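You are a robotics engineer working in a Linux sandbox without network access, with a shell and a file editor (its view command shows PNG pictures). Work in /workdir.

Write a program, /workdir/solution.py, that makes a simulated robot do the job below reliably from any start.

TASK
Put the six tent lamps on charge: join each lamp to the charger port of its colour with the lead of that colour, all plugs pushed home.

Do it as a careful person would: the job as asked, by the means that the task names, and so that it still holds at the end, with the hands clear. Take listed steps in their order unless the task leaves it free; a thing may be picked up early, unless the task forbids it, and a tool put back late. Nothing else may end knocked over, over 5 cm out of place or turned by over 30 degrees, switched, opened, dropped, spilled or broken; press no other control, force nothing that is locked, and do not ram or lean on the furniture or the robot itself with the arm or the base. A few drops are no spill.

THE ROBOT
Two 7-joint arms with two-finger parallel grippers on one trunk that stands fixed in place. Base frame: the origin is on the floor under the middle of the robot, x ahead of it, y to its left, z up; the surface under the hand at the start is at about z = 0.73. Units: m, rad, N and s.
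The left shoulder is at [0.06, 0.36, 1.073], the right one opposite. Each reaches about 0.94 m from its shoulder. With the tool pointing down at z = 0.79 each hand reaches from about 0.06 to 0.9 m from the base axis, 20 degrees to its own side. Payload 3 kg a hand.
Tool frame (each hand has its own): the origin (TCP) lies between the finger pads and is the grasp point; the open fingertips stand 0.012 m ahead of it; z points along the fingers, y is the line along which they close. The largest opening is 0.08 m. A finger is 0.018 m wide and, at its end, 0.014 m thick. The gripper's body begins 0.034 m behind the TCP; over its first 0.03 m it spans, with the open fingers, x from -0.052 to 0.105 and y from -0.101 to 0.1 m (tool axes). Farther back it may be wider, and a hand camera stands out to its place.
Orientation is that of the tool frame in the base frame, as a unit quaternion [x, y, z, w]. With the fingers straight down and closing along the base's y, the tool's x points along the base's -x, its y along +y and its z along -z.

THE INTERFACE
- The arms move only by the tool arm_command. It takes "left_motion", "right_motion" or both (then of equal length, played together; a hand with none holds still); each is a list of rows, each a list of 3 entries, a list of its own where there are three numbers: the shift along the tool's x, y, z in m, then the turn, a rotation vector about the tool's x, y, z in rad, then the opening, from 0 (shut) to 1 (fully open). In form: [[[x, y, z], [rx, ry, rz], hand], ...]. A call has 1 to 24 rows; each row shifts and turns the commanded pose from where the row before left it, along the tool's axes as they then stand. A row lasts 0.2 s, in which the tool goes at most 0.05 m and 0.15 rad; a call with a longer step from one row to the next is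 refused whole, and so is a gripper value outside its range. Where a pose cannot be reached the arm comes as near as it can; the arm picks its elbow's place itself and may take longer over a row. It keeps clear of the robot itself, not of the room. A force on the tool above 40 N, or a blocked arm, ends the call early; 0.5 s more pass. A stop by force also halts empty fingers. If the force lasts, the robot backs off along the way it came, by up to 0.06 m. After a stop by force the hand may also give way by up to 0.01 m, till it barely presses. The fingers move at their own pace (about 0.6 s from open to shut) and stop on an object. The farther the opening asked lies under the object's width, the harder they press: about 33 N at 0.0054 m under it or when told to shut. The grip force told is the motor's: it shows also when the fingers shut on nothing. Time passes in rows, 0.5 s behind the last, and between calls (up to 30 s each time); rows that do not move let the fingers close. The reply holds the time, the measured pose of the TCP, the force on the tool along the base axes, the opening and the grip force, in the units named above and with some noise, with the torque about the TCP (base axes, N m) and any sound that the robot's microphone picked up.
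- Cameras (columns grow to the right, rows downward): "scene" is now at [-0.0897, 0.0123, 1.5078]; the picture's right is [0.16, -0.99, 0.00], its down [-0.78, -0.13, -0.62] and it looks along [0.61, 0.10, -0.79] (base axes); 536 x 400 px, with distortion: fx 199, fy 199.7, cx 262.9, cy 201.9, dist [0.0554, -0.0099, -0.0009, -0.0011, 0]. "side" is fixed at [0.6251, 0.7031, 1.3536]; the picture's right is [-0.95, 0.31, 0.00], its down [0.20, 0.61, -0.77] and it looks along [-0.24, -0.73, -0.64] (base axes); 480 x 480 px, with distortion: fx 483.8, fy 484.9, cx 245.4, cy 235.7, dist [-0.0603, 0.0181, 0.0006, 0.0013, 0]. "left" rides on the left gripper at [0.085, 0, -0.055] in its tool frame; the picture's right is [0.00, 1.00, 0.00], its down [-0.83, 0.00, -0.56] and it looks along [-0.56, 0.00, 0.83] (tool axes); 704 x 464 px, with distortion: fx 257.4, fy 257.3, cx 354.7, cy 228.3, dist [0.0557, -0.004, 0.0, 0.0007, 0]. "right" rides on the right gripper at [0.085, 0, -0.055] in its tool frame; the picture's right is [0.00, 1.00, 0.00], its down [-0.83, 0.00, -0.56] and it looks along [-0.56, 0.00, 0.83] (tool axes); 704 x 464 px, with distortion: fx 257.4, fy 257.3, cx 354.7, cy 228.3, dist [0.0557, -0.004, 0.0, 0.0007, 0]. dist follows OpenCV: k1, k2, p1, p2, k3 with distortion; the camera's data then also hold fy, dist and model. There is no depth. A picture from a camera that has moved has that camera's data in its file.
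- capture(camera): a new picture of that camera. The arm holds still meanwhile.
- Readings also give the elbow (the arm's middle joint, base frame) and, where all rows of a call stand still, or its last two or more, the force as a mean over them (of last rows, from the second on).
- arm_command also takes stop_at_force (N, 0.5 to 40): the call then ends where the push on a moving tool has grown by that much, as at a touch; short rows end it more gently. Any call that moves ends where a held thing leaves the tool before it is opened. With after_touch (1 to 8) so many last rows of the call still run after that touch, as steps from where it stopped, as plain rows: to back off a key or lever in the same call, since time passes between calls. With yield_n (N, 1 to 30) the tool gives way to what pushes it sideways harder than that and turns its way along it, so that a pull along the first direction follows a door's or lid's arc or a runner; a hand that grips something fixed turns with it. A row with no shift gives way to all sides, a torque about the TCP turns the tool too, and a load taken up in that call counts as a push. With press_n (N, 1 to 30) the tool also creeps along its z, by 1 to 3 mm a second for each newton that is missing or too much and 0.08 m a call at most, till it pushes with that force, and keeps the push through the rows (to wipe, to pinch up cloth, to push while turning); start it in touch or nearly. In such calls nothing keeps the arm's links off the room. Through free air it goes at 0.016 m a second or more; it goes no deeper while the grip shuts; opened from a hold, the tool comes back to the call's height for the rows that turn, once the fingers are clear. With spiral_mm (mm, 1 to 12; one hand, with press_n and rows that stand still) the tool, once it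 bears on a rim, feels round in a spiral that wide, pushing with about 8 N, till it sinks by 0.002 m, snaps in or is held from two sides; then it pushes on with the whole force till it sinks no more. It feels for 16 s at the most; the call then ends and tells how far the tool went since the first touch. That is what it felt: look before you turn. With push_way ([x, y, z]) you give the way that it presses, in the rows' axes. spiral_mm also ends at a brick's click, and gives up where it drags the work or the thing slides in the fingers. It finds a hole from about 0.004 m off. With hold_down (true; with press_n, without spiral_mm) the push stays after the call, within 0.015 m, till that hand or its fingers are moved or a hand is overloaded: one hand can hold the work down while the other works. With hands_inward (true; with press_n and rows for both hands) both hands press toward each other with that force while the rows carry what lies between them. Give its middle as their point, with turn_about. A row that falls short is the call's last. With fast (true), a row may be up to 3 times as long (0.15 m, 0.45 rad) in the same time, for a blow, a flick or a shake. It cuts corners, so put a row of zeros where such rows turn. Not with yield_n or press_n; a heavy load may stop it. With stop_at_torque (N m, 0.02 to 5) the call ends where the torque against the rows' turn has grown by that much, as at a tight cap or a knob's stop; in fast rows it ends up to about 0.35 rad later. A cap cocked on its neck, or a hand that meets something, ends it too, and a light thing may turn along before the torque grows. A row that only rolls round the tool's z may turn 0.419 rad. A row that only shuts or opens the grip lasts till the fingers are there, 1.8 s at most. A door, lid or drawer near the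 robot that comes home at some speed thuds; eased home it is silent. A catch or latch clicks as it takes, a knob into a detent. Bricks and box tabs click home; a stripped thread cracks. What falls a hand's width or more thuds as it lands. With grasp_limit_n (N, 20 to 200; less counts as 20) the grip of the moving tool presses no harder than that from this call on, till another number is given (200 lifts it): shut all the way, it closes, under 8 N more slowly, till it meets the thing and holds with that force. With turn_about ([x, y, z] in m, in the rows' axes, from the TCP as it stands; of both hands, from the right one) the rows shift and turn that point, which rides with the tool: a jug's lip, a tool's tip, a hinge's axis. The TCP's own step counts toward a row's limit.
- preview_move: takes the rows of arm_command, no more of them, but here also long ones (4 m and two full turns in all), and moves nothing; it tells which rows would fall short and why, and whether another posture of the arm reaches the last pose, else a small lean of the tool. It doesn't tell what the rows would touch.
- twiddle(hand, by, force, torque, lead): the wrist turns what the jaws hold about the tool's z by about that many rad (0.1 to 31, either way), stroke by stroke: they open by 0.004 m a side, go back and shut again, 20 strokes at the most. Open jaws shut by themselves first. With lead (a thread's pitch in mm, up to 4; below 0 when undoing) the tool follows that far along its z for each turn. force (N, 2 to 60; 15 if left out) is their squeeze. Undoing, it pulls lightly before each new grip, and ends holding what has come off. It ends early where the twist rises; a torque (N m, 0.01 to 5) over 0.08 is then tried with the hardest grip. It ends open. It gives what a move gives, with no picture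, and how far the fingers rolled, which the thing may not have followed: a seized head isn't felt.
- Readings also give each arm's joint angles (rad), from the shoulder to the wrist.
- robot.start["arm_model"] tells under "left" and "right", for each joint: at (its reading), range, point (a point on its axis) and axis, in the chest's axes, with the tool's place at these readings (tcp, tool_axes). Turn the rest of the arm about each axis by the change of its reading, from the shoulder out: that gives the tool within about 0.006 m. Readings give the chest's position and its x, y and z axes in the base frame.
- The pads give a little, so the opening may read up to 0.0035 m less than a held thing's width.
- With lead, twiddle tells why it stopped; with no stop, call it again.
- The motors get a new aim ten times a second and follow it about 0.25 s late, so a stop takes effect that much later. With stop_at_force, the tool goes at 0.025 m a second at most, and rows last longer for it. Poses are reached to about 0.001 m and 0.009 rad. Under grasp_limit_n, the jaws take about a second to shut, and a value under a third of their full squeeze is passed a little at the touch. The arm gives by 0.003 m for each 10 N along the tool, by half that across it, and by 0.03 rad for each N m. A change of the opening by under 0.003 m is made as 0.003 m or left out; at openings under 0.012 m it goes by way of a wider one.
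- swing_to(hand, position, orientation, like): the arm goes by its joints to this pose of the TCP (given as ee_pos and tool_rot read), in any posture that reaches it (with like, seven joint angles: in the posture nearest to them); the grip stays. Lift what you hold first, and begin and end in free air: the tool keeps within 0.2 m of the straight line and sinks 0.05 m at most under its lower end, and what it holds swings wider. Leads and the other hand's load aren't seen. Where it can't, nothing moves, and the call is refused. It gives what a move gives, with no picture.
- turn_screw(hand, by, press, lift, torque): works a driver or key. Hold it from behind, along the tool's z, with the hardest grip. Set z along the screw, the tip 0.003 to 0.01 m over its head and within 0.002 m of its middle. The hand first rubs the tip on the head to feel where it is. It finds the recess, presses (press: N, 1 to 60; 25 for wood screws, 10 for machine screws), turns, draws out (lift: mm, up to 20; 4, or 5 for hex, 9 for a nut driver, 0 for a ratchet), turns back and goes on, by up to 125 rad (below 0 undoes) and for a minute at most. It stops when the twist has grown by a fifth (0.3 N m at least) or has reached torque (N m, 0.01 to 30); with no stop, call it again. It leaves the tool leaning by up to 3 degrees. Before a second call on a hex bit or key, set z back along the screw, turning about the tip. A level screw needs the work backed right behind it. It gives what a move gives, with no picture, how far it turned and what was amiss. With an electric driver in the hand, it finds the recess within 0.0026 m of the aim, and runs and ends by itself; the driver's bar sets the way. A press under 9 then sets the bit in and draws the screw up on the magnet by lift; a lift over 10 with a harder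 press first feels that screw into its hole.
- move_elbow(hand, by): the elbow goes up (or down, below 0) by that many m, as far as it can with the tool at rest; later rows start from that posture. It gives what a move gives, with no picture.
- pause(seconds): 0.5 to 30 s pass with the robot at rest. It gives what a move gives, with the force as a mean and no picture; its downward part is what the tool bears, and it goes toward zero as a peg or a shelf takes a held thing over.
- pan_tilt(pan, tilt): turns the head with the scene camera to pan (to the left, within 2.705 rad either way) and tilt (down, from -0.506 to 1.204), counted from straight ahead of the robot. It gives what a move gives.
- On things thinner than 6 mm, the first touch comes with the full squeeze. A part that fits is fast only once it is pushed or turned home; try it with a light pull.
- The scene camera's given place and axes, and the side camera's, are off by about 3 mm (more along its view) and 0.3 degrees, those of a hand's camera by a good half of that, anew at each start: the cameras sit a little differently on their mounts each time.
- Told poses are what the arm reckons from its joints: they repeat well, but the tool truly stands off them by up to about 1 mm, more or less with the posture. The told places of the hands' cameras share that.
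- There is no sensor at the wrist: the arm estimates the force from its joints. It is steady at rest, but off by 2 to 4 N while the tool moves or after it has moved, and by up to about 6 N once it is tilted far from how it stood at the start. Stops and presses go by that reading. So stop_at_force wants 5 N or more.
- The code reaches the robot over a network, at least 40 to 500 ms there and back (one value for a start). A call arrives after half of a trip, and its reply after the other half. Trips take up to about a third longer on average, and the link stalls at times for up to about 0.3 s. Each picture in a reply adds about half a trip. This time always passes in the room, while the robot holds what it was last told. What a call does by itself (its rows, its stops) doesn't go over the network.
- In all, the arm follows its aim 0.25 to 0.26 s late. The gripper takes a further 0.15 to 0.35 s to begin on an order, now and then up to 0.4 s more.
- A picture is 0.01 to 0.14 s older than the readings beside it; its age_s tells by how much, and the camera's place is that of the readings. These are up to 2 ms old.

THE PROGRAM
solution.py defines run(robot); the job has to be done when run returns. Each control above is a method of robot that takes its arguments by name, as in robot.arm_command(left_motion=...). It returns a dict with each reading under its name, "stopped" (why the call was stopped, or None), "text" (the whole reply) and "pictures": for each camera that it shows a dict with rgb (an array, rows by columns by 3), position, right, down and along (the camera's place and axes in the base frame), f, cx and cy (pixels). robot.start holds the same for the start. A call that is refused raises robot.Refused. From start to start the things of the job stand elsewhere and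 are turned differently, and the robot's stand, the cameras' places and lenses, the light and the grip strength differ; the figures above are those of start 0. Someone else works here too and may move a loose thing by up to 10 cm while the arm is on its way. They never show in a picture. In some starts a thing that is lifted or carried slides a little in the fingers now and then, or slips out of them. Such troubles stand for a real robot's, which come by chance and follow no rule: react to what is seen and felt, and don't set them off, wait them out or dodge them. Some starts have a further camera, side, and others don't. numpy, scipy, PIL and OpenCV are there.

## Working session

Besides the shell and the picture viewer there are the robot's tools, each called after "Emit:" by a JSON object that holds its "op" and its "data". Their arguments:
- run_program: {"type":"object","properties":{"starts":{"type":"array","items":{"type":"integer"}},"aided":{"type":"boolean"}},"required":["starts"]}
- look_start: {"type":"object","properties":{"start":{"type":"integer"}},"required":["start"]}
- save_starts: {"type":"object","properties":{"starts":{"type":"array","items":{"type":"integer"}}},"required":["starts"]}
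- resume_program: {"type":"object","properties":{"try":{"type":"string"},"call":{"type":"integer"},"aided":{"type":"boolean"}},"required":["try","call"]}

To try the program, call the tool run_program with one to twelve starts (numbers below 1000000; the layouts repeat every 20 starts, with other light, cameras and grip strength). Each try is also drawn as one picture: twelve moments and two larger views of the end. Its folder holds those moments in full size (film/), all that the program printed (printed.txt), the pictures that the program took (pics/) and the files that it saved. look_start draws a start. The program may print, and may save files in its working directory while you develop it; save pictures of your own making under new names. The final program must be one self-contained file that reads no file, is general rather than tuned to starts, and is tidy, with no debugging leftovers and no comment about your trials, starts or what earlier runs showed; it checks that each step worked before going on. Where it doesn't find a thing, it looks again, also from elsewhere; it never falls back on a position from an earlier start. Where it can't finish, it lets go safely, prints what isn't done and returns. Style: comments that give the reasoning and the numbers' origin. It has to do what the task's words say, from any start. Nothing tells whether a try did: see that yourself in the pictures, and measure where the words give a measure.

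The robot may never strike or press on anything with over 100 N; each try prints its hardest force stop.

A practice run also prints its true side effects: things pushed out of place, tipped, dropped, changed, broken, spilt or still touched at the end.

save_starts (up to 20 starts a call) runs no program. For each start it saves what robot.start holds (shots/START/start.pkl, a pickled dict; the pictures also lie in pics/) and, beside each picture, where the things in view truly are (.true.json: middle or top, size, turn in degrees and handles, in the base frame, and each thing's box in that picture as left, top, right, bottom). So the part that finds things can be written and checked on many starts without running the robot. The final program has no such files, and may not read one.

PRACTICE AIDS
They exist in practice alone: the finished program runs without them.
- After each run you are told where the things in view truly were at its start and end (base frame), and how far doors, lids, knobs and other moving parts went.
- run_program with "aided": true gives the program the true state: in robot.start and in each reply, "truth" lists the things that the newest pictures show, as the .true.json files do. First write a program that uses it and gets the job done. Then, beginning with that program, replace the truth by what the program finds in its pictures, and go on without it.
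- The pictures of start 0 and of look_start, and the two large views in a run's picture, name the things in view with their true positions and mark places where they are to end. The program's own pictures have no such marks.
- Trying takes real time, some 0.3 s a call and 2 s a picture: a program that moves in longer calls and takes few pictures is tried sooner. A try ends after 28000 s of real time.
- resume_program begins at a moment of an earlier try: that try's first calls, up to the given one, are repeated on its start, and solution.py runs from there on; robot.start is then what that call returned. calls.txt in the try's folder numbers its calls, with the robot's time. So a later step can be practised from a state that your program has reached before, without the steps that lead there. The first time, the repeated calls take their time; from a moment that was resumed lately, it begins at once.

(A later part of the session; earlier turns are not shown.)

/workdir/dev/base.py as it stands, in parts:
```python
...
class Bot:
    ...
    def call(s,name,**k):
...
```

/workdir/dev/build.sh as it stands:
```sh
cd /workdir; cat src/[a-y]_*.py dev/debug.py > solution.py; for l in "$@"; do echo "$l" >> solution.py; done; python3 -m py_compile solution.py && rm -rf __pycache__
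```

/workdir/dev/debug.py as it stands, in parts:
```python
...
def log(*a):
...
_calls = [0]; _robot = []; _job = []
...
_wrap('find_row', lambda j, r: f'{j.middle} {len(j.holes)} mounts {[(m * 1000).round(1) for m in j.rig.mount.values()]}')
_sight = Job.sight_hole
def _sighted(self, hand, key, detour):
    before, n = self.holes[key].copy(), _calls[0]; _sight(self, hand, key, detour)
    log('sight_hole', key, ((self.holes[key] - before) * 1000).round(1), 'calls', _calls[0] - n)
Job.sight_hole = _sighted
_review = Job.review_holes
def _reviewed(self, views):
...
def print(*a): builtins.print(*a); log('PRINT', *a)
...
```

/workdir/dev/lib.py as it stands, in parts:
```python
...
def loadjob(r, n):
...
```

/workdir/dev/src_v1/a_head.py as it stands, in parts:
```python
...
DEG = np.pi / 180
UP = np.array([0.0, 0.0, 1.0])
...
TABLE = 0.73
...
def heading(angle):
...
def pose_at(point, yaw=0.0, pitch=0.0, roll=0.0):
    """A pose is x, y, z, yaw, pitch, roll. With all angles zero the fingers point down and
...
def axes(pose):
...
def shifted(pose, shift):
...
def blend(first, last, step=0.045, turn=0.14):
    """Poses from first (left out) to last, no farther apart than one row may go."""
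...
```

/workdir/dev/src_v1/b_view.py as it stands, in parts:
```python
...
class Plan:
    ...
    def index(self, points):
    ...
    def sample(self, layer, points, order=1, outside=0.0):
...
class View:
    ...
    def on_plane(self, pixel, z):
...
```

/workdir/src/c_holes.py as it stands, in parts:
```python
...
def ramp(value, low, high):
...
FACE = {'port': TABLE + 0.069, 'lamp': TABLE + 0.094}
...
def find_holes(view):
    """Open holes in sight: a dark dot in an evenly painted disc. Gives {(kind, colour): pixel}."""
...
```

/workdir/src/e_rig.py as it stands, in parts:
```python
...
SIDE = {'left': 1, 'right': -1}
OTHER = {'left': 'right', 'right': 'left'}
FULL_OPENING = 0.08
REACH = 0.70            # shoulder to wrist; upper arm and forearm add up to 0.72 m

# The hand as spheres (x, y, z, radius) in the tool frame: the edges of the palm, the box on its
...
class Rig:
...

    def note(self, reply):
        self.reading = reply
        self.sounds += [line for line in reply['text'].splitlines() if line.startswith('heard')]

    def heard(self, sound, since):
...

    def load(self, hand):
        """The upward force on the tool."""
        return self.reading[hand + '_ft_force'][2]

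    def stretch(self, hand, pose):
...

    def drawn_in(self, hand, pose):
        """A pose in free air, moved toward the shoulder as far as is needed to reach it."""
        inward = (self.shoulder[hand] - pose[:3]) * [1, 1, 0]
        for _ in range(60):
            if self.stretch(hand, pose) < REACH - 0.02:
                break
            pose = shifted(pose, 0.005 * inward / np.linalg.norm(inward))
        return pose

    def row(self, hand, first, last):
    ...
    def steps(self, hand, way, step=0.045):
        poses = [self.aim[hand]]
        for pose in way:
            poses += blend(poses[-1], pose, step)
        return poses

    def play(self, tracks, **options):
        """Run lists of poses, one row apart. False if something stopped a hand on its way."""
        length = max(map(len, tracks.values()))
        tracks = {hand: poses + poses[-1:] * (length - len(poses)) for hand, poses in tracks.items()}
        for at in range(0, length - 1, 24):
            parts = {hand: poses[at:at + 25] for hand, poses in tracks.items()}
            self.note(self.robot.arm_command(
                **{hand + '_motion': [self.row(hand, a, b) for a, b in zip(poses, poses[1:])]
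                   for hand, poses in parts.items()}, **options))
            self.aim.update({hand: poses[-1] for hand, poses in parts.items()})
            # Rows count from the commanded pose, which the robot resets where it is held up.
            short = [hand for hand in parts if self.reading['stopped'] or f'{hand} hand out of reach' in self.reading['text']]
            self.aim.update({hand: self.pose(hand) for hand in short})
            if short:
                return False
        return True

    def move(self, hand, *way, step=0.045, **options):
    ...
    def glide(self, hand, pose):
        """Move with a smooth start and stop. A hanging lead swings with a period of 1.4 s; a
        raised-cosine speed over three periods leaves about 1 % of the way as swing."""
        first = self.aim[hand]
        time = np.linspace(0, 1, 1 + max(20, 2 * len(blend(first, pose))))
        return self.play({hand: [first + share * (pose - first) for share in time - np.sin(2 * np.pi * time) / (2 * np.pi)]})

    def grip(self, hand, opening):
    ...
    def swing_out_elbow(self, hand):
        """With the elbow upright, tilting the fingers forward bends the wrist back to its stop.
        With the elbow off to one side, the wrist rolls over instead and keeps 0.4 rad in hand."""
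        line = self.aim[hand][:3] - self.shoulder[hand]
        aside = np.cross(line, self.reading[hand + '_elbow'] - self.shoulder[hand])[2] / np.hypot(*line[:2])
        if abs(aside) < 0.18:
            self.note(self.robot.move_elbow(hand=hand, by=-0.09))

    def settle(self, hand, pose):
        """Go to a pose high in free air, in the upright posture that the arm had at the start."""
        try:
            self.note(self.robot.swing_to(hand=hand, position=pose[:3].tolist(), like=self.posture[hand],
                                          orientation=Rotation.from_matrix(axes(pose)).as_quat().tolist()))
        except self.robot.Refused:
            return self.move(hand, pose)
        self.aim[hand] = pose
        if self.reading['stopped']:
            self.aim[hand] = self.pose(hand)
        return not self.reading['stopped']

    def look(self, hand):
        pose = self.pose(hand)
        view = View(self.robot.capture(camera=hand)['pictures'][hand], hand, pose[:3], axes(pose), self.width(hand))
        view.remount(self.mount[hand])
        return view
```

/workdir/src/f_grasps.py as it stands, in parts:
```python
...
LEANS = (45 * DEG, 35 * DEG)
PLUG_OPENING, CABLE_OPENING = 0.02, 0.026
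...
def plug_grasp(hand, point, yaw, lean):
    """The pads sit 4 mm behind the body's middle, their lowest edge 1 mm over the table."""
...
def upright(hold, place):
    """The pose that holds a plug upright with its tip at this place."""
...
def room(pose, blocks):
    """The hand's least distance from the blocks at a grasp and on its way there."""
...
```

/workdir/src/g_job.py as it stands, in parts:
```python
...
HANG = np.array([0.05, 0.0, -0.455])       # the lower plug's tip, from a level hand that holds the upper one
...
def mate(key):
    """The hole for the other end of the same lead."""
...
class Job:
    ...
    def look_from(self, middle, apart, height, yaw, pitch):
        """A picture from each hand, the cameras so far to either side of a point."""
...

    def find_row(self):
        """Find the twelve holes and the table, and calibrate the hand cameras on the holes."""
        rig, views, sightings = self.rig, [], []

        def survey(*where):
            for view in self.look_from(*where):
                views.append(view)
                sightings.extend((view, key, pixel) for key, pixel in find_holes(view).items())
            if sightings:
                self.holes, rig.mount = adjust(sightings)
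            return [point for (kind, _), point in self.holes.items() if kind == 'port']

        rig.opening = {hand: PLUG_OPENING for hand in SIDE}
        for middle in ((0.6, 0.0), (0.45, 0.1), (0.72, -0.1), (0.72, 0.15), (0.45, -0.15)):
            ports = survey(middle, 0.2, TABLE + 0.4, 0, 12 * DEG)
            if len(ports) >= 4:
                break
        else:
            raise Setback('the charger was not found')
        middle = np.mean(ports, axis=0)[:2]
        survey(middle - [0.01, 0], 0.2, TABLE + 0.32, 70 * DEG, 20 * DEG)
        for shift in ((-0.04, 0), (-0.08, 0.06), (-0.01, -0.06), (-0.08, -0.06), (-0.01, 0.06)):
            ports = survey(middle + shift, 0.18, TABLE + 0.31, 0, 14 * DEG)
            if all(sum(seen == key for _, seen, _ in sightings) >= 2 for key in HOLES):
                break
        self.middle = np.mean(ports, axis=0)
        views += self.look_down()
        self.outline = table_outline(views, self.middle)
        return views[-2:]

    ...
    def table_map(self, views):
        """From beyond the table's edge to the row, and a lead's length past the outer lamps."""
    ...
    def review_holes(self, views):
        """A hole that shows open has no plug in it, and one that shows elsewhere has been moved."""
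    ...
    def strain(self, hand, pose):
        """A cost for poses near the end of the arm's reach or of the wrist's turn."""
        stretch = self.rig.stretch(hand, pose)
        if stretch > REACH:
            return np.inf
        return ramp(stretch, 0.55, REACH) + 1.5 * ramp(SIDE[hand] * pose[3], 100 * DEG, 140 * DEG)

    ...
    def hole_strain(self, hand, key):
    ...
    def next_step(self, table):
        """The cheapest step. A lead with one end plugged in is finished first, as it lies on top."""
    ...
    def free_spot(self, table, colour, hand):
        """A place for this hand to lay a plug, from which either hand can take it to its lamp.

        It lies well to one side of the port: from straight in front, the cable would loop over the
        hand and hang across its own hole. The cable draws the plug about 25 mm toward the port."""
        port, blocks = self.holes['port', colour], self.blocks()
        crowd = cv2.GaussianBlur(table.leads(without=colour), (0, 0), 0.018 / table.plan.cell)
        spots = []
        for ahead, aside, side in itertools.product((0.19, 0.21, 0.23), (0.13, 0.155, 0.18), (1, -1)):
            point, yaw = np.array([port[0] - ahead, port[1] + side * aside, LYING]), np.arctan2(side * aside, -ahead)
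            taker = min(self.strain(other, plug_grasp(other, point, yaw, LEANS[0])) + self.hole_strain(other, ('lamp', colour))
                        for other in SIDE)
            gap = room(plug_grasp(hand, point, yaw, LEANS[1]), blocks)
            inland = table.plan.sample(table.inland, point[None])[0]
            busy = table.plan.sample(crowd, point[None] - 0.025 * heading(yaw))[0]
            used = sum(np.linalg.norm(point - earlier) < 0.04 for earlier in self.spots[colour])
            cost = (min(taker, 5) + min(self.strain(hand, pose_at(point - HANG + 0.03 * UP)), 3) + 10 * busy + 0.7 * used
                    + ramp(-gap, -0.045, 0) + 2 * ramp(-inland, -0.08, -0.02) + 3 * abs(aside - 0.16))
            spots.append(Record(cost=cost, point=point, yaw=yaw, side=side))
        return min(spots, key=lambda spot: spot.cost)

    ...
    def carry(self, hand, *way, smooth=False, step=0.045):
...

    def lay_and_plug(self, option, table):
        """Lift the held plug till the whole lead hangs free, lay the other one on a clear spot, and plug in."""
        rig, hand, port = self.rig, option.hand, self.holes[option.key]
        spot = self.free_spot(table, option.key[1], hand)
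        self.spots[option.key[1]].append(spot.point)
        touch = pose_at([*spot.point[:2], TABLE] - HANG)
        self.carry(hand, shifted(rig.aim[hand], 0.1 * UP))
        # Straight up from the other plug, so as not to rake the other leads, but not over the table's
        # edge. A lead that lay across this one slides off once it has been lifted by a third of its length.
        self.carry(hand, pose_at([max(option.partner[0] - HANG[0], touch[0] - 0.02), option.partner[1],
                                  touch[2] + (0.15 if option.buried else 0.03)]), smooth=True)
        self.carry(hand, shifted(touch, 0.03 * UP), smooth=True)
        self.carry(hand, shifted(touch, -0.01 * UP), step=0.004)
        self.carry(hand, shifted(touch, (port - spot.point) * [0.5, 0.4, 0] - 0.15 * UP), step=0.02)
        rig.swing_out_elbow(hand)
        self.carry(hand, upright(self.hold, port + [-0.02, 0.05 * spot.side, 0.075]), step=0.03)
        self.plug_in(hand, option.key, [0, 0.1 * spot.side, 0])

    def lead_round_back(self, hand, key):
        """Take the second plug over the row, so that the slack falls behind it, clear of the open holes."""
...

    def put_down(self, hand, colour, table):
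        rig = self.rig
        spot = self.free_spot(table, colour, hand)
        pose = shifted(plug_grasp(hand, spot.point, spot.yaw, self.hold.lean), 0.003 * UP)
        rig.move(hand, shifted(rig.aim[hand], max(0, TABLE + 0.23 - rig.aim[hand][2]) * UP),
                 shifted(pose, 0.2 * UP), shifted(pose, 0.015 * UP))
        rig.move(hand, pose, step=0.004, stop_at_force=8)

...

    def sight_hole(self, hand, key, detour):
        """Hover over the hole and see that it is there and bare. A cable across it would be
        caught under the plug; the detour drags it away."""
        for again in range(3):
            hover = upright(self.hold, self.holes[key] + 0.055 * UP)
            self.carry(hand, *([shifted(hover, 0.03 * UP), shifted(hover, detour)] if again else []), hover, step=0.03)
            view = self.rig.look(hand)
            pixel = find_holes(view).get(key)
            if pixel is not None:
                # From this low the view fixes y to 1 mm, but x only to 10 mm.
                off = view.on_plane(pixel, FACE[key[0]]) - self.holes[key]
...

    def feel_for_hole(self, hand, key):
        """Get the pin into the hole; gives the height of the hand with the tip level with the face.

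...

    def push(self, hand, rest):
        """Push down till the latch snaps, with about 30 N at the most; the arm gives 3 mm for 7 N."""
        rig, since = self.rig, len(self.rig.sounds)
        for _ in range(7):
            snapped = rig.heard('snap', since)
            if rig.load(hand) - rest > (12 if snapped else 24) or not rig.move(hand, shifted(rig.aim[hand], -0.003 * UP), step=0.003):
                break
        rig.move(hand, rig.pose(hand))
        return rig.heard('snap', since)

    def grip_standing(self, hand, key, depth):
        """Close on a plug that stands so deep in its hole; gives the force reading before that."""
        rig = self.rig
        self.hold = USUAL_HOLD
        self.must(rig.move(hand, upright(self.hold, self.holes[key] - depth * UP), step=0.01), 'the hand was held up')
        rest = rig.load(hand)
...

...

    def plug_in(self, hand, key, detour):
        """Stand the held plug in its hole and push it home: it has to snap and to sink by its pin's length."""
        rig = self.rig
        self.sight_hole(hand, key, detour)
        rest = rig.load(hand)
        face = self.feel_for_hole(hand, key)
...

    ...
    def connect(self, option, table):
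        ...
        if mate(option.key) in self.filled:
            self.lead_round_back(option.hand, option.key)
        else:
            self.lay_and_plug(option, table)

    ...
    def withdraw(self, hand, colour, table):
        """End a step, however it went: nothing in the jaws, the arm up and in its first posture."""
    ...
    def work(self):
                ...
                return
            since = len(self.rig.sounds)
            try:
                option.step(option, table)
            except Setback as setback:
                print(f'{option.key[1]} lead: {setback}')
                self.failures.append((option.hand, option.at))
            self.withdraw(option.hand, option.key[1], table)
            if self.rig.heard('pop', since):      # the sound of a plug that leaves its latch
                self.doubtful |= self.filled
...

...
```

```bash
cd /workdir; cp -r src dev/src_v2; python3 - <<'E'
import re
def sub(path, old, new):
    s=open(path).read(); assert s.count(old)==1,(path,old,s.count(old)); open(path,'w').write(s.replace(old,new))
R='src/e_rig.py'; J='src/g_job.py'
sub(R,"REACH = 0.70            # shoulder to wrist; upper arm and forearm add up to 0.72 m\n",
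 "# Shoulder to wrist: 0.72 m with the arm straight and 0.18 m with the elbow at its stop, less a margin.\nREACH, FOLDED = 0.70, 0.21\n")
sub(R,'''    def note(self, reply):
        self.reading = reply
        self.sounds += [line for line in reply['text'].splitlines() if line.startswith('heard')]
''','''    def call(self, control, **arguments):
        """Use a control and keep its reply. False if it was refused, in which case nothing moved."""
        try:
            self.reading = control(**arguments)
        except self.robot.Refused:
            return False
        self.sounds += [line for line in self.reading['text'].splitlines() if line.startswith('heard')]
        return True
''')
sub(R,'''    def load(self, hand):
        """The upward force on the tool."""
        return self.reading[hand + '_ft_force'][2]
''','''    def force(self, hand):
        return np.array(self.reading[hand + '_ft_force'])
''')
sub(R,'''    def drawn_in(self, hand, pose):
        """A pose in free air, moved toward the shoulder as far as is needed to reach it."""
        inward = (self.shoulder[hand] - pose[:3]) * [1, 1, 0]
        for _ in range(60):
            if self.stretch(hand, pose) < REACH - 0.02:
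                break
            pose = shifted(pose, 0.005 * inward / np.linalg.norm(inward))
        return pose
''','''    def in_reach(self, hand, pose, farthest=REACH - 0.02):
        """A pose in free air, moved toward the shoulder or away from it till the arm can take it."""
        outward = (pose[:3] - self.shoulder[hand]) * [1, 1, 0]
        for _ in range(60):
            stretch = self.stretch(hand, pose)
            if FOLDED < stretch < farthest:
                break
            pose = shifted(pose, (0.005 if stretch <= FOLDED else -0.005) * outward / np.linalg.norm(outward))
        return pose
''')
sub(R,'''        poses = [self.aim[hand]]
        for pose in way:
            poses += blend(poses[-1], pose, step)
        return poses
''','''        """Poses one row apart along a way, which bends round the shoulder where it comes too near."""
        poses = [self.aim[hand]]
        for first, last in zip((self.aim[hand], *way), way):
            for pose in blend(first, last, step):
                poses += blend(poses[-1], self.in_reach(hand, pose, np.inf), 0.049)
        return poses
''')
sub(R,'''            self.note(self.robot.arm_command(
                **{hand + '_motion': [self.row(hand, a, b) for a, b in zip(poses, poses[1:])]
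                   for hand, poses in parts.items()}, **options))
''','''            motions = {hand + '_motion': [self.row(hand, a, b) for a, b in zip(poses, poses[1:])]
                       for hand, poses in parts.items()}
            if not self.call(self.robot.arm_command, **motions, **options):
                return False
''')
sub(R,'''        time = np.linspace(0, 1, 1 + max(20, 2 * len(blend(first, pose))))
        return self.play({hand: [first + share * (pose - first) for share in time - np.sin(2 * np.pi * time) / (2 * np.pi)]})
''','''        time = np.linspace(0, 1, 1 + max(20, 2 * len(blend(first, pose))))[1:]
        return self.move(hand, *(first + share * (pose - first) for share in time - np.sin(2 * np.pi * time) / (2 * np.pi)))
''')
sub(R,"            self.note(self.robot.move_elbow(hand=hand, by=-0.09))\n","            self.call(self.robot.move_elbow, hand=hand, by=-0.09)\n")
s=open(R).read()
a=s.index("    def settle(self"); b=s.index("    def look(self")
s=s[:a]+'''    def rise(self, hand, height):
        """Go straight up. If the elbow has strayed so low that it bars the way, raise it first."""
        for _ in range(3):
            aim = self.aim[hand]
            if aim[2] > height - 0.005 or self.move(hand, self.in_reach(hand, shifted(aim, (height - aim[2]) * UP))):
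                return
            self.call(self.robot.move_elbow, hand=hand, by=0.2)

    def settle(self, hand, pose):
        """Go to a pose high in free air, in the upright posture that the arm had at the start. This
        pose is absolute, so it also ends the drift that relative rows gather at every stop."""
        if self.call(self.robot.swing_to, hand=hand, position=pose[:3].tolist(), like=self.posture[hand],
                     orientation=Rotation.from_matrix(axes(pose)).as_quat().tolist()):
            self.aim[hand] = pose
            if self.reading['stopped']:
                self.aim[hand] = self.pose(hand)
        else:
            self.move(hand, pose)

'''+s[b:]
open(R,'w').write(s)

s=open(J).read().replace('drawn_in','in_reach'); open(J,'w').write(s)
sub(J,'''        if stretch > REACH:
            return np.inf
        return ramp(stretch, 0.55, REACH) + 1.5''','''        if not FOLDED + 0.005 < stretch < REACH:
            return np.inf
        return ramp(stretch, 0.55, REACH) + ramp(-stretch, -0.3, -FOLDED) + 1.5''')
sub(J,"itertools.product((0.19, 0.21, 0.23), (0.13, 0.155, 0.18), (1, -1))","itertools.product((0.19, 0.205, 0.22), (0.13, 0.155, 0.18), (1, -1))")
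sub(J,'''            taker = min(self.strain(other, plug_grasp(other, point, yaw, LEANS[0])) + self.hole_strain(other, ('lamp', colour))
                        for other in SIDE)
            gap = room(plug_grasp(hand, point, yaw, LEANS[1]), blocks)
            inland = table.plan.sample(table.inland, point[None])[0]
            busy = table.plan.sample(crowd, point[None] - 0.025 * heading(yaw))[0]
''','''            lying = point - 0.025 * heading(yaw)
            taker = min(self.strain(other, plug_grasp(other, lying, yaw, LEANS[1])) + self.hole_strain(other, ('lamp', colour))
                        for other in SIDE)
            gap = room(plug_grasp(hand, lying, yaw, LEANS[1]), blocks)
            inland = table.plan.sample(table.inland, point[None])[0]
            busy = table.plan.sample(crowd, lying[None])[0]
''')
sub(J,"+ ramp(-gap, -0.045, 0) + 2 * ramp(-inland, -0.08, -0.02) + 3 * abs(aside - 0.16))","+ 1.5 * ramp(-gap, -0.04, 0) + 2 * ramp(-inland, -0.055, -0.015) + 3 * abs(aside - 0.15))")
s=open(J).read()
a=s.index("    def lay_and_plug(self"); b=s.index("    def put_down(self")
s=s[:a]+'''    def lay_out(self, option, table):
        """Lift the held plug till the whole lead hangs free, lay the other one on a clear spot, and
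        go on to the port."""
        rig, hand, port = self.rig, option.hand, self.holes[option.key]
        spot = self.free_spot(table, option.key[1], hand)
        self.spots[option.key[1]].append(spot.point)
        touch = pose_at([*spot.point[:2], TABLE] - HANG)
        self.carry(hand, shifted(rig.aim[hand], 0.1 * UP))
        # Straight up from the other plug, so as not to rake the other leads, but not over the table's
        # edge. A lead that lay across this one slides off once it has been lifted by a third of its length.
        self.carry(hand, pose_at([max(option.partner[0] - HANG[0], touch[0] - 0.02), option.partner[1],
                                  touch[2] + (0.15 if option.buried else 0.03)]), smooth=True)
        self.carry(hand, shifted(touch, 0.03 * UP), smooth=True)
        self.carry(hand, shifted(touch, -0.01 * UP), step=0.004)
        self.carry(hand, shifted(touch, (port - spot.point) * [0.5, 0.4, 0] - 0.15 * UP), step=0.02)
        option.partner, option.buried = spot.point, False
        rig.swing_out_elbow(hand)
        self.carry(hand, upright(self.hold, port + [-0.02, 0.05 * spot.side, 0.075]), step=0.03)

    def to_port(self, option, table):
        """Where the lead's own cable has come to lie across the port, lay the lead another way."""
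        for _ in range(3):
            self.lay_out(option, table)
            if self.sight_hole(option.hand, option.key):
                break
        self.plug_in(option.hand, option.key)

    def to_lamp(self, hand, key):
        """Take the second plug over the row, so that the slack falls behind it, clear of the open holes."""
        rig, hold = self.rig, self.hold
        anchor, start = self.holes[mate(key)], rig.aim[hand]
        self.carry(hand, shifted(start, 0.1 * UP), pose_at([anchor[0] - 0.12, (start[1] + anchor[1]) / 2, TABLE + 0.34]))
        rig.swing_out_elbow(hand)
        between = 0.6 * anchor + 0.4 * self.holes[key]
        way = [between + 0.29 * UP, between + [0.11, 0, 0.24]]
        for _ in range(3):
            way += [self.holes[key] + [0.1, 0, 0.11], self.holes[key] + 0.09 * UP]
            self.carry(hand, *(upright(hold, place) for place in way), step=0.03)
            if self.sight_hole(hand, key):
                break
            way = way[-1:]
        self.plug_in(hand, key)

'''+s[b:]
a=s.index("    def sight_hole(self"); b=s.index("    def feel_for_hole(self")
s=s[:a]+'''    def sight_hole(self, hand, key):
        """Hover over the hole and tell whether it is there and bare: a cable across it would be
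        caught under the plug."""
        for _ in range(3):
            self.carry(hand, upright(self.hold, self.holes[key] + 0.055 * UP), step=0.03)
            view = self.rig.look(hand)
            pixel = find_holes(view).get(key)
            if pixel is None:
                break
            # From this low the view fixes y to 1 mm, but x only to 10 mm.
            off = view.on_plane(pixel, FACE[key[0]]) - self.holes[key]
            if abs(off[0]) < 0.014 and abs(off[1]) < 0.004:
                self.holes[key] = self.holes[key] + off * [0, 0.5, 0]
                return True
            self.holes[key] = self.holes[key] + off
        return False

'''+s[b:]
a=s.index("    def push(self"); b=s.index("    def grip_standing(self")
s=s[:a]+'''    def push(self, hand, rest):
        """Push down till the latch snaps, with 32 N at the most: each 3 mm of aim add 6 N.

        A side force jams the pin, so the hand gives way by the arm's own 0.15 mm a newton to what
        passes the 3 N by which the reading may be off."""
        rig, since = self.rig, len(self.rig.sounds)
        for _ in range(8):
            force = rig.force(hand) - rest
            shift = 0.00015 * (force - force.clip(-3, 3)) * [1, 1, 0] - 0.003 * UP
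            if force[2] > (14 if rig.heard('snap', since) else 26) or not rig.move(hand, shifted(rig.aim[hand], shift)):
                break
        rig.move(hand, rig.pose(hand))
        return rig.heard('snap', since)

'''+s[b:]
s=s.replace("rig.load(hand)","rig.force(hand)").replace("def plug_in(self, hand, key, detour)","def plug_in(self, hand, key)").replace("        self.sight_hole(hand, key, detour)\n","")
s=s.replace("self.lead_round_back(","self.to_lamp(").replace("self.lay_and_plug(","self.to_port(")
open(J,'w').write(s)
sub(J,'''        rig.move(hand, rig.in_reach(hand, shifted(rig.aim[hand], max(0.0, TABLE + 0.28 - rig.aim[hand][2]) * UP)))
        rig.opening[hand] = PLUG_OPENING
        rig.settle(hand, pose_at([self.middle[0] - 0.12, self.middle[1] + 0.22 * SIDE[hand], TABLE + 0.3], 0, 15 * DEG))
''','''        rig.rise(hand, TABLE + 0.28)
        rig.opening[hand] = PLUG_OPENING
        for each in (hand, OTHER[hand]):
            rig.settle(each, pose_at([self.middle[0] - 0.12, self.middle[1] + 0.22 * SIDE[each], TABLE + 0.3], 0, 15 * DEG))
''')
sub(J,'''        rig.move(hand, shifted(rig.aim[hand], max(0, TABLE + 0.23 - rig.aim[hand][2]) * UP),
                 shifted(pose, 0.2 * UP), shifted(pose, 0.015 * UP))
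''','''        rig.rise(hand, TABLE + 0.23)
        rig.move(hand, shifted(pose, 0.2 * UP), shifted(pose, 0.015 * UP))
''')
sub(J,'''            since = len(self.rig.sounds)
            try:
                option.step(option, table)
            except Setback as setback:
                print(f'{option.key[1]} lead: {setback}')
                self.failures.append((option.hand, option.at))
            self.withdraw(option.hand, option.key[1], table)
''','''            since, failures = len(self.rig.sounds), len(self.failures)
            try:
                option.step(option, table)
            except Setback as setback:
                print(f'{option.key[1]} lead: {setback}')
                self.failures.append((option.hand, option.at))
            self.withdraw(option.hand, option.key[1], table)
            if len(self.failures) > failures:     # something may have been moved
                self.review_holes(self.look_at_row())
''')
sub(J,'''    def find_row(self):''','''    def look_at_row(self):
        """The hands stand in front of the row, so that the fingers hide none of it."""
        return self.look_from(self.middle[:2] - [0.04, 0], 0.18, TABLE + 0.33, 0, 14 * DEG)

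    def find_row(self):''')
s=open('dev/debug.py').read()
a=s.index("_sight = Job"); b=s.index("_review = Job")
s=s[:a]+'''_sight = Job.sight_hole
def _sighted(self, hand, key):
    before, n = self.holes[key].copy(), _calls[0]; r = _sight(self, hand, key)
    log('sight_hole', key, r, ((self.holes[key] - before) * 1000).round(1), 'calls', _calls[0] - n); return r
Job.sight_hole = _sighted
'''+s[b:]
open('dev/debug.py','w').write(s)
E
grep -n "note(\|\.load(" src/*.py dev/debug.py; bash dev/build.sh "MAX_SETBACKS = 8"; cd dev; cat > t22.py <<'E'
from lib import *
for r,n in [('020_start1',12),('020_start1',305),('020_start2',12),('020_start2',185),('020_start2',446),('020_start3',133),('020_start3',385),('020_start1',67),('020_start1',94)]:
    j,v=loadjob(r,n); t=j.table_map(v); o=j.next_step(t); s=j.free_spot(t,o.key[1],o.hand)
    print(r,n,o.step.__name__,o.hand,o.key,round(o.cost,2),(s.point-j.holes[o.key])[:2].round(3),round(s.cost,2), t.plan.sample(t.inland,s.point[None]))
E
python3 t22.py
```

```text
020_start1 12 connect left ('port', 'white') 0.51 [-0.205  0.13 ] 0.18 [0.0652]
020_start1 305 connect left ('port', 'yellow') 0.59 [-0.22  0.13] 0.39 [0.0521]
020_start2 12 connect left ('port', 'white') 3.9 [-0.22  0.18] 2.91 [0.0519]
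020_start2 185 connect left ('port', 'blue') 1.95 [-0.22   0.155] 1.53 [0.0507]
020_start2 446 connect left ('port', 'red') 1.25 [-0.22   0.155] 0.58 [0.0502]
020_start3 133 connect left ('port', 'yellow') 1.42 [-0.22   0.155] 0.35 [0.0534]
020_start3 385 connect left ('port', 'blue') 0.45 [-0.22 -0.13] 0.38 [0.0517]
020_start1 67 connect right ('port', 'yellow') 2.29 [-0.22  0.13] 0.82 [0.0521]
020_start1 94 connect left ('port', 'blue') 1.55 [-0.22  0.18] 0.88 [0.0539]
```

Emit:
{"op": "run_program", "data": {"starts": [24,25,26,27,28,29,30,31]}}

```text
start 24: the program ran to its end; ended at 700 s after 426 calls; force stops 3, the hardest at 40 N; side effects: none; picture: runs/021_start24/film.png
truly, at the start (base frame, m): red lead middle [0.56, -0.073, 0.733]; red plug middle [0.539, 0.059, 0.736], turned 121.0 degrees; red plug middle [0.573, 0.06, 0.736], turned 58.0 degrees; yellow lead middle [0.423, 0.387, 0.735]; yellow plug middle [0.389, 0.263, 0.736], turned -15.0 degrees; yellow plug middle [0.423, 0.249, 0.736], turned -72.0 degrees; green lead middle [0.389, -0.057, 0.733]; green plug middle [0.384, 0.077, 0.736], turned 76.0 degrees; green plug middle [0.418, 0.074, 0.736], turned 104.0 degrees; blue lead middle [0.526, 0.288, 0.733]; blue plug middle [0.54, 0.155, 0.736], turned 105.0 degrees; blue plug middle [0.573, 0.163, 0.736], turned 96.0 degrees; orange lead middle [0.485, -0.093, 0.733]; orange plug middle [0.462, 0.039, 0.736], turned 100.0 degrees; orange plug middle [0.496, 0.041, 0.736], turned 138.0 degrees; white lead middle [0.45, 0.353, 0.733]
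truly, at the end (base frame, m): red lead middle [0.649, 0.302, 0.852]; red plug middle [0.63, 0.154, 0.814], turned 0.0 degrees; red plug middle [0.629, 0.412, 0.838], turned -179.0 degrees; yellow lead middle [0.674, 0.224, 0.84]; yellow plug middle [0.63, 0.082, 0.814], turned 180.0 degrees; yellow plug middle [0.63, 0.34, 0.838], turned 0.0 degrees; green lead middle [0.691, 0.243, 0.816]; green plug middle [0.63, 0.19, 0.814], turned 1.0 degrees; green plug middle [0.63, 0.268, 0.838], turned -180.0 degrees; blue lead middle [0.677, 0.016, 0.833]; blue plug middle [0.63, -0.068, 0.838], turned 90.0 degrees; blue plug middle [0.63, 0.118, 0.814], turned 90.0 degrees; orange lead middle [0.677, -0.079, 0.811]; orange plug middle [0.63, 0.01, 0.814], turned 0.0 degrees; orange plug middle [0.63, -0.14, 0.838], turned -180.0 degrees; white lead middle [0.677, -0.083, 0.823]
All six lamps are on charge.

start 25: the program ran to its end; ended at 853 s after 441 calls; force stops 1, the hardest at 40 N; side effects: none; picture: runs/021_start25/film.png
truly, at the start (base frame, m): red lead middle [0.543, -0.24, 0.733]; red plug middle [0.528, -0.107, 0.736], turned 118.0 degrees; red plug middle [0.562, -0.108, 0.736], turned 55.0 degrees; yellow lead middle [0.45, 0.16, 0.735]; yellow plug middle [0.394, 0.066, 0.736], turned -167.0 degrees; yellow plug middle [0.415, 0.015, 0.736], turned -48.0 degrees; green lead middle [0.367, -0.269, 0.732]; green plug middle [0.38, -0.135, 0.736], turned 4.0 degrees; green plug middle [0.413, -0.143, 0.736], turned -13.0 degrees; blue lead middle [0.536, 0.147, 0.733]; blue plug middle [0.528, 0.013, 0.736], turned -69.0 degrees; blue plug middle [0.562, 0.014, 0.736], turned 92.0 degrees; orange lead middle [0.467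, -0.204, 0.733]; orange plug middle [0.433, -0.074, 0.736], turned 104.0 degrees; orange plug middle [0.467, -0.07, 0.736], turned 142.0 degrees; white lead middle [0.474, 0.143, 0.734]
truly, at the end (base frame, m): red lead middle [0.689, 0.136, 0.851]; red plug middle [0.63, 0.262, 0.838], turned 90.0 degrees; red plug middle [0.628, 0.008, 0.814], turned -90.0 degrees; yellow lead middle [0.688, 0.051, 0.83]; yellow plug middle [0.629, 0.19, 0.838], turned 90.0 degrees; yellow plug middle [0.626, -0.064, 0.814], turned -180.0 degrees; green lead middle [0.691, 0.085, 0.812]; green plug middle [0.63, 0.117, 0.838], turned 179.0 degrees; green plug middle [0.629, 0.044, 0.814], turned 0.0 degrees; blue lead middle [0.691, -0.109, 0.833]; blue plug middle [0.627, -0.028, 0.814], turned -179.0 degrees; blue plug middle [0.63, -0.218, 0.838], turned -1.0 degrees; orange lead middle [0.694, -0.21, 0.813]; orange plug middle [0.624, -0.136, 0.814], turned 0.0 degrees; orange plug middle [0.63, -0.29, 0.838], turned -180.0 degrees; white lead middle [0.666, -0.248, 0.826]
yellow lead: something is under the fingers
All six lamps are on charge.

start 26: the program ran to its end; ended at 798 s after 414 calls; force stops 1, the hardest at 40 N; side effects: none; picture: runs/021_start26/film.png
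truly, at the start (base frame, m): red lead middle [0.641, -0.142, 0.733]; red plug middle [0.64, -0.009, 0.736], turned 115.0 degrees; red plug middle [0.672, -0.012, 0.736], turned 156.0 degrees; yellow lead middle [0.507, 0.137, 0.733]; yellow plug middle [0.486, 0.004, 0.736], turned 78.0 degrees; yellow plug middle [0.52, 0.003, 0.736], turned 119.0 degrees; green lead middle [0.566, -0.276, 0.733]; green plug middle [0.503, -0.154, 0.736], turned 111.0 degrees; green plug middle [0.536, -0.147, 0.736], turned -50.0 degrees; blue lead middle [0.62, 0.221, 0.733]; blue plug middle [0.636, 0.089, 0.736], turned -96.0 degrees; blue plug middle [0.669, 0.095, 0.736], turned 102.0 degrees; orange lead middle [0.598, -0.209, 0.734]; orange plug middle [0.565, -0.081, 0.736], turned -16.0 degrees; orange plug middle [0.598, -0.073, 0.736], turned -42.0 degrees; white lead middle [0.538, 0.145, 0.743]
truly, at the end (base frame, m): red lead middle [0.77, 0.185, 0.825]; red plug middle [0.73, 0.054, 0.814], turned 91.0 degrees; red plug middle [0.73, 0.312, 0.838], turned -180.0 degrees; yellow lead middle [0.766, 0.107, 0.848]; yellow plug middle [0.73, 0.24, 0.838], turned 1.0 degrees; yellow plug middle [0.73, -0.018, 0.814], turned -180.0 degrees; green lead middle [0.791, 0.148, 0.816]; green plug middle [0.73, 0.09, 0.814], turned -1.0 degrees; green plug middle [0.73, 0.168, 0.838], turned -180.0 degrees; blue lead middle [0.78, -0.101, 0.836]; blue plug middle [0.73, -0.168, 0.838], turned -90.0 degrees; blue plug middle [0.73, 0.018, 0.814], turned 180.0 degrees; orange lead middle [0.787, -0.165, 0.814]; orange plug middle [0.73, -0.09, 0.814], turned 180.0 degrees; orange plug middle [0.73, -0.24, 0.838], turned -90.0 degrees; white lead middle [0.785, -0.179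, 0.825]
red lead: the jaws closed on the wrong width
All six lamps are on charge.

start 27: the program ran to its end; ended at 584 s after 338 calls; force stops 1, the hardest at 40 N; side effects: none; picture: runs/021_start27/film.png
truly, at the start (base frame, m): red lead middle [0.665, -0.146, 0.733]; red plug middle [0.636, -0.019, 0.736], turned 140.0 degrees; red plug middle [0.669, -0.01, 0.736], turned 82.0 degrees; yellow lead middle [0.501, 0.197, 0.733]; yellow plug middle [0.476, 0.065, 0.736], turned 87.0 degrees; yellow plug middle [0.51, 0.063, 0.736], turned 134.0 degrees; green lead middle [0.505, -0.215, 0.733]; green plug middle [0.483, -0.083, 0.736], turned 84.0 degrees; green plug middle [0.517, -0.082, 0.736], turned 111.0 degrees; blue lead middle [0.651, 0.262, 0.733]; blue plug middle [0.631, 0.134, 0.736], turned -92.0 degrees; blue plug middle [0.661, 0.126, 0.736], turned 77.0 degrees; orange lead middle [0.558, -0.141, 0.733]; orange plug middle [0.539, -0.006, 0.736], turned 101.0 degrees; orange plug middle [0.572, -0.012, 0.736], turned 83.0 degrees; white lead middle [0.578, 0.192, 0.733]
truly, at the end (base frame, m): red lead middle [0.665, -0.146, 0.733]; red plug middle [0.636, -0.019, 0.736], turned 140.0 degrees; red plug middle [0.669, -0.01, 0.736], turned 82.0 degrees; yellow lead middle [0.792, 0.104, 0.827]; yellow plug middle [0.73, -0.018, 0.814], turned -180.0 degrees; yellow plug middle [0.73, 0.24, 0.838], turned 1.0 degrees; green lead middle [0.797, 0.15, 0.823]; green plug middle [0.73, 0.09, 0.814], turned 1.0 degrees; green plug middle [0.73, 0.168, 0.838], turned -178.0 degrees; blue lead middle [0.787, -0.076, 0.834]; blue plug middle [0.729, -0.169, 0.838], turned 90.0 degrees; blue plug middle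 [0.729, 0.018, 0.814], turned 180.0 degrees; orange lead middle [0.786, -0.176, 0.818]; orange plug middle [0.729, -0.24, 0.839], turned 90.0 degrees; orange plug middle [0.73, -0.09, 0.814], turned 0.0 degrees; white lead middle [0.746, -0.223, 0.847]
Not done: no plug in the red port.
Not done: no plug in the red lamp.

start 28: the program ran to its end; ended at 678 s after 345 calls; force stops 1, the hardest at 40 N; side effects: lamp lead blue a on the floor; lamp lead blue b on the floor; picture: runs/021_start28/film.png
truly, at the start (base frame, m): red lead middle [0.703, -0.188, 0.733]; red plug middle [0.686, -0.057, 0.736], turned 122.0 degrees; red plug middle [0.72, -0.053, 0.736], turned 76.0 degrees; yellow lead middle [0.529, 0.186, 0.733]; yellow plug middle [0.529, 0.052, 0.736], turned 98.0 degrees; yellow plug middle [0.563, 0.056, 0.736], turned 145.0 degrees; green lead middle [0.595, -0.26, 0.733]; green plug middle [0.558, -0.131, 0.736], turned 91.0 degrees; green plug middle [0.592, -0.126, 0.736], turned 113.0 degrees; blue lead middle [0.678, 0.18, 0.733]; blue plug middle [0.686, 0.046, 0.736], turned 115.0 degrees; blue plug middle [0.719, 0.053, 0.736], turned 81.0 degrees; orange lead middle [0.612, -0.177, 0.733]; orange plug middle [0.593, -0.048, 0.736], turned 30.0 degrees; orange plug middle [0.627, -0.046, 0.736], turned 86.0 degrees; white lead middle [0.581, 0.239, 0.733]
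truly, at the end (base frame, m): red lead middle [0.821, 0.193, 0.842]; red plug middle [0.78, 0.054, 0.814], turned 0.0 degrees; red plug middle [0.78, 0.311, 0.838], turned -90.0 degrees; yellow lead middle [0.844, 0.106, 0.831]; yellow plug middle [0.78, -0.018, 0.814], turned -180.0 degrees; yellow plug middle [0.779, 0.24, 0.838], turned -1.0 degrees; green lead middle [0.841, 0.147, 0.811]; green plug middle [0.78, 0.168, 0.838], turned -180.0 degrees; green plug middle [0.78, 0.09, 0.814], turned 0.0 degrees; blue lead middle [0.489, 0.269, 0.003]; blue plug middle [0.682, 0.288, 0.006], turned -121.0 degrees; blue plug middle [0.366, 0.425, 0.006], turned -164.0 degrees; orange lead middle [0.847, -0.169, 0.816]; orange plug middle [0.78, -0.09, 0.814], turned -1.0 degrees; orange plug middle [0.78, -0.24, 0.838], turned -180.0 degrees; white lead middle [0.813, -0.215, 0.849]
aborted

start 29: the program ran to its end; ended at 760 s after 454 calls; force stops 1, the hardest at 40 N; side effects: none; picture: runs/021_start29/film.png
truly, at the start (base frame, m): red lead middle [0.582, -0.136, 0.733]; red plug middle [0.597, -0.006, 0.736], turned -108.0 degrees; red plug middle [0.623, -0.007, 0.736], turned 81.0 degrees; yellow lead middle [0.477, 0.259, 0.733]; yellow plug middle [0.449, 0.127, 0.736], turned 134.0 degrees; yellow plug middle [0.483, 0.126, 0.736], turned -178.0 degrees; green lead middle [0.415, -0.231, 0.732]; green plug middle [0.439, -0.098, 0.736], turned -22.0 degrees; green plug middle [0.471, -0.109, 0.736], turned -21.0 degrees; blue lead middle [0.599, 0.22, 0.733]; blue plug middle [0.59, 0.086, 0.736], turned 108.0 degrees; blue plug middle [0.624, 0.088, 0.736], turned 74.0 degrees; orange lead middle [0.552, -0.176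, 0.733]; orange plug middle [0.518, -0.039, 0.736], turned 74.0 degrees; orange plug middle [0.547, -0.052, 0.736], turned 18.0 degrees; white lead middle [0.488, 0.183, 0.733]
truly, at the end (base frame, m): red lead middle [0.73, 0.234, 0.837]; red plug middle [0.685, 0.113, 0.814], turned 0.0 degrees; red plug middle [0.68, 0.361, 0.838], turned -180.0 degrees; yellow lead middle [0.745, 0.163, 0.828]; yellow plug middle [0.683, 0.041, 0.814], turned -179.0 degrees; yellow plug middle [0.679, 0.289, 0.838], turned -1.0 degrees; green lead middle [0.743, 0.204, 0.817]; green plug middle [0.686, 0.149, 0.814], turned 2.0 degrees; green plug middle [0.68, 0.218, 0.838], turned -179.0 degrees; blue lead middle [0.759, -0.016, 0.831]; blue plug middle [0.681, -0.117, 0.838], turned 0.0 degrees; blue plug middle [0.684, 0.077, 0.814], turned -180.0 degrees; orange lead middle [0.743, -0.104, 0.81]; orange plug middle [0.68, -0.19, 0.838], turned 90.0 degrees; orange plug middle [0.682, -0.031, 0.814], turned 0.0 degrees; white lead middle [0.711, -0.156, 0.823]
orange lead: the plug is not where it was
All six lamps are on charge.

start 30: the program ran to its end; ended at 1009 s after 553 calls; force stops 2, the hardest at 40 N; side effects: none; picture: runs/021_start30/film.png
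truly, at the start (base frame, m): red lead middle [0.496, -0.142, 0.733]; red plug middle [0.479, -0.009, 0.736], turned -111.0 degrees; red plug middle [0.513, -0.009, 0.736], turned -64.0 degrees; yellow lead middle [0.3, 0.304, 0.732]; yellow plug middle [0.336, 0.176, 0.736], turned 103.0 degrees; yellow plug middle [0.366, 0.188, 0.736], turned -76.0 degrees; green lead middle [0.354, -0.161, 0.733]; green plug middle [0.333, -0.028, 0.736], turned 83.0 degrees; green plug middle [0.367, -0.027, 0.736], turned 111.0 degrees; blue lead middle [0.496, 0.242, 0.733]; blue plug middle [0.479, 0.109, 0.736], turned -93.0 degrees; blue plug middle [0.513, 0.109, 0.736], turned -80.0 degrees; orange lead middle [0.435, -0.099, 0.733]; orange plug middle [0.414, 0.034, 0.736], turned 99.0 degrees; orange plug middle [0.448, 0.035, 0.736], turned 137.0 degrees; white lead middle [0.348, 0.226, 0.734]
truly, at the end (base frame, m): red lead middle [0.616, 0.246, 0.837]; red plug middle [0.578, 0.112, 0.814], turned 0.0 degrees; red plug middle [0.58, 0.362, 0.838], turned -180.0 degrees; yellow lead middle [0.614, 0.168, 0.854]; yellow plug middle [0.574, 0.04, 0.814], turned 0.0 degrees; yellow plug middle [0.58, 0.289, 0.838], turned 179.0 degrees; green lead middle [0.628, 0.182, 0.812]; green plug middle [0.581, 0.148, 0.814], turned 0.0 degrees; green plug middle [0.58, 0.218, 0.838], turned -180.0 degrees; blue lead middle [0.645, -0.019, 0.83]; blue plug middle [0.58, -0.118, 0.838], turned 89.0 degrees; blue plug middle [0.576, 0.076, 0.814], turned 180.0 degrees; orange lead middle [0.644, -0.105, 0.816]; orange plug middle [0.569, -0.032, 0.814], turned 0.0 degrees; orange plug middle [0.581, -0.19, 0.838], turned 179.0 degrees; white lead middle [0.638, -0.115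, 0.831]
white lead: something is under the fingers
yellow lead: the jaws closed on the wrong width
yellow lead: the jaws closed on the wrong width
yellow lead: the jaws closed on the wrong width
All six lamps are on charge.

start 31: the program ran to its end; ended at 683 s after 431 calls; force stops 2, the hardest at 40 N; side effects: none; picture: runs/021_start31/film.png
truly, at the start (base frame, m): red lead middle [0.6, -0.286, 0.733]; red plug middle [0.58, -0.155, 0.736], turned 119.0 degrees; red plug middle [0.614, -0.151, 0.736], turned 77.0 degrees; yellow lead middle [0.508, 0.244, 0.733]; yellow plug middle [0.461, 0.119, 0.736], turned 78.0 degrees; yellow plug middle [0.494, 0.111, 0.736], turned 124.0 degrees; green lead middle [0.465, -0.306, 0.733]; green plug middle [0.447, -0.172, 0.736], turned 82.0 degrees; green plug middle [0.481, -0.172, 0.736], turned 14.0 degrees; blue lead middle [0.6, 0.108, 0.733]; blue plug middle [0.582, -0.026, 0.736], turned 104.0 degrees; blue plug middle [0.616, -0.026, 0.736], turned 70.0 degrees; orange lead middle [0.516, -0.223, 0.733]; orange plug middle [0.509, -0.089, 0.736], turned 77.0 degrees; orange plug middle [0.543, -0.092, 0.736], turned 171.0 degrees; white lead middle [0.511, 0.118, 0.733]
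truly, at the end (base frame, m): red lead middle [0.724, 0.158, 0.846]; red plug middle [0.679, 0.004, 0.814], turned 0.0 degrees; red plug middle [0.68, 0.261, 0.838], turned -180.0 degrees; yellow lead middle [0.743, 0.054, 0.828]; yellow plug middle [0.68, -0.068, 0.814], turned -180.0 degrees; yellow plug middle [0.68, 0.189, 0.838], turned 0.0 degrees; green lead middle [0.74, 0.088, 0.815]; green plug middle [0.68, 0.04, 0.814], turned 1.0 degrees; green plug middle [0.68, 0.118, 0.838], turned -180.0 degrees; blue lead middle [0.747, -0.12, 0.838]; blue plug middle [0.679, -0.217, 0.838], turned 90.0 degrees; blue plug middle [0.68, -0.032, 0.814], turned -91.0 degrees; orange lead middle [0.72, -0.223, 0.812]; orange plug middle [0.68, -0.14, 0.814], turned 0.0 degrees; orange plug middle [0.681, -0.289, 0.838], turned -180.0 degrees; white lead middle [0.713, -0.244, 0.81]
All six lamps are on charge.
```

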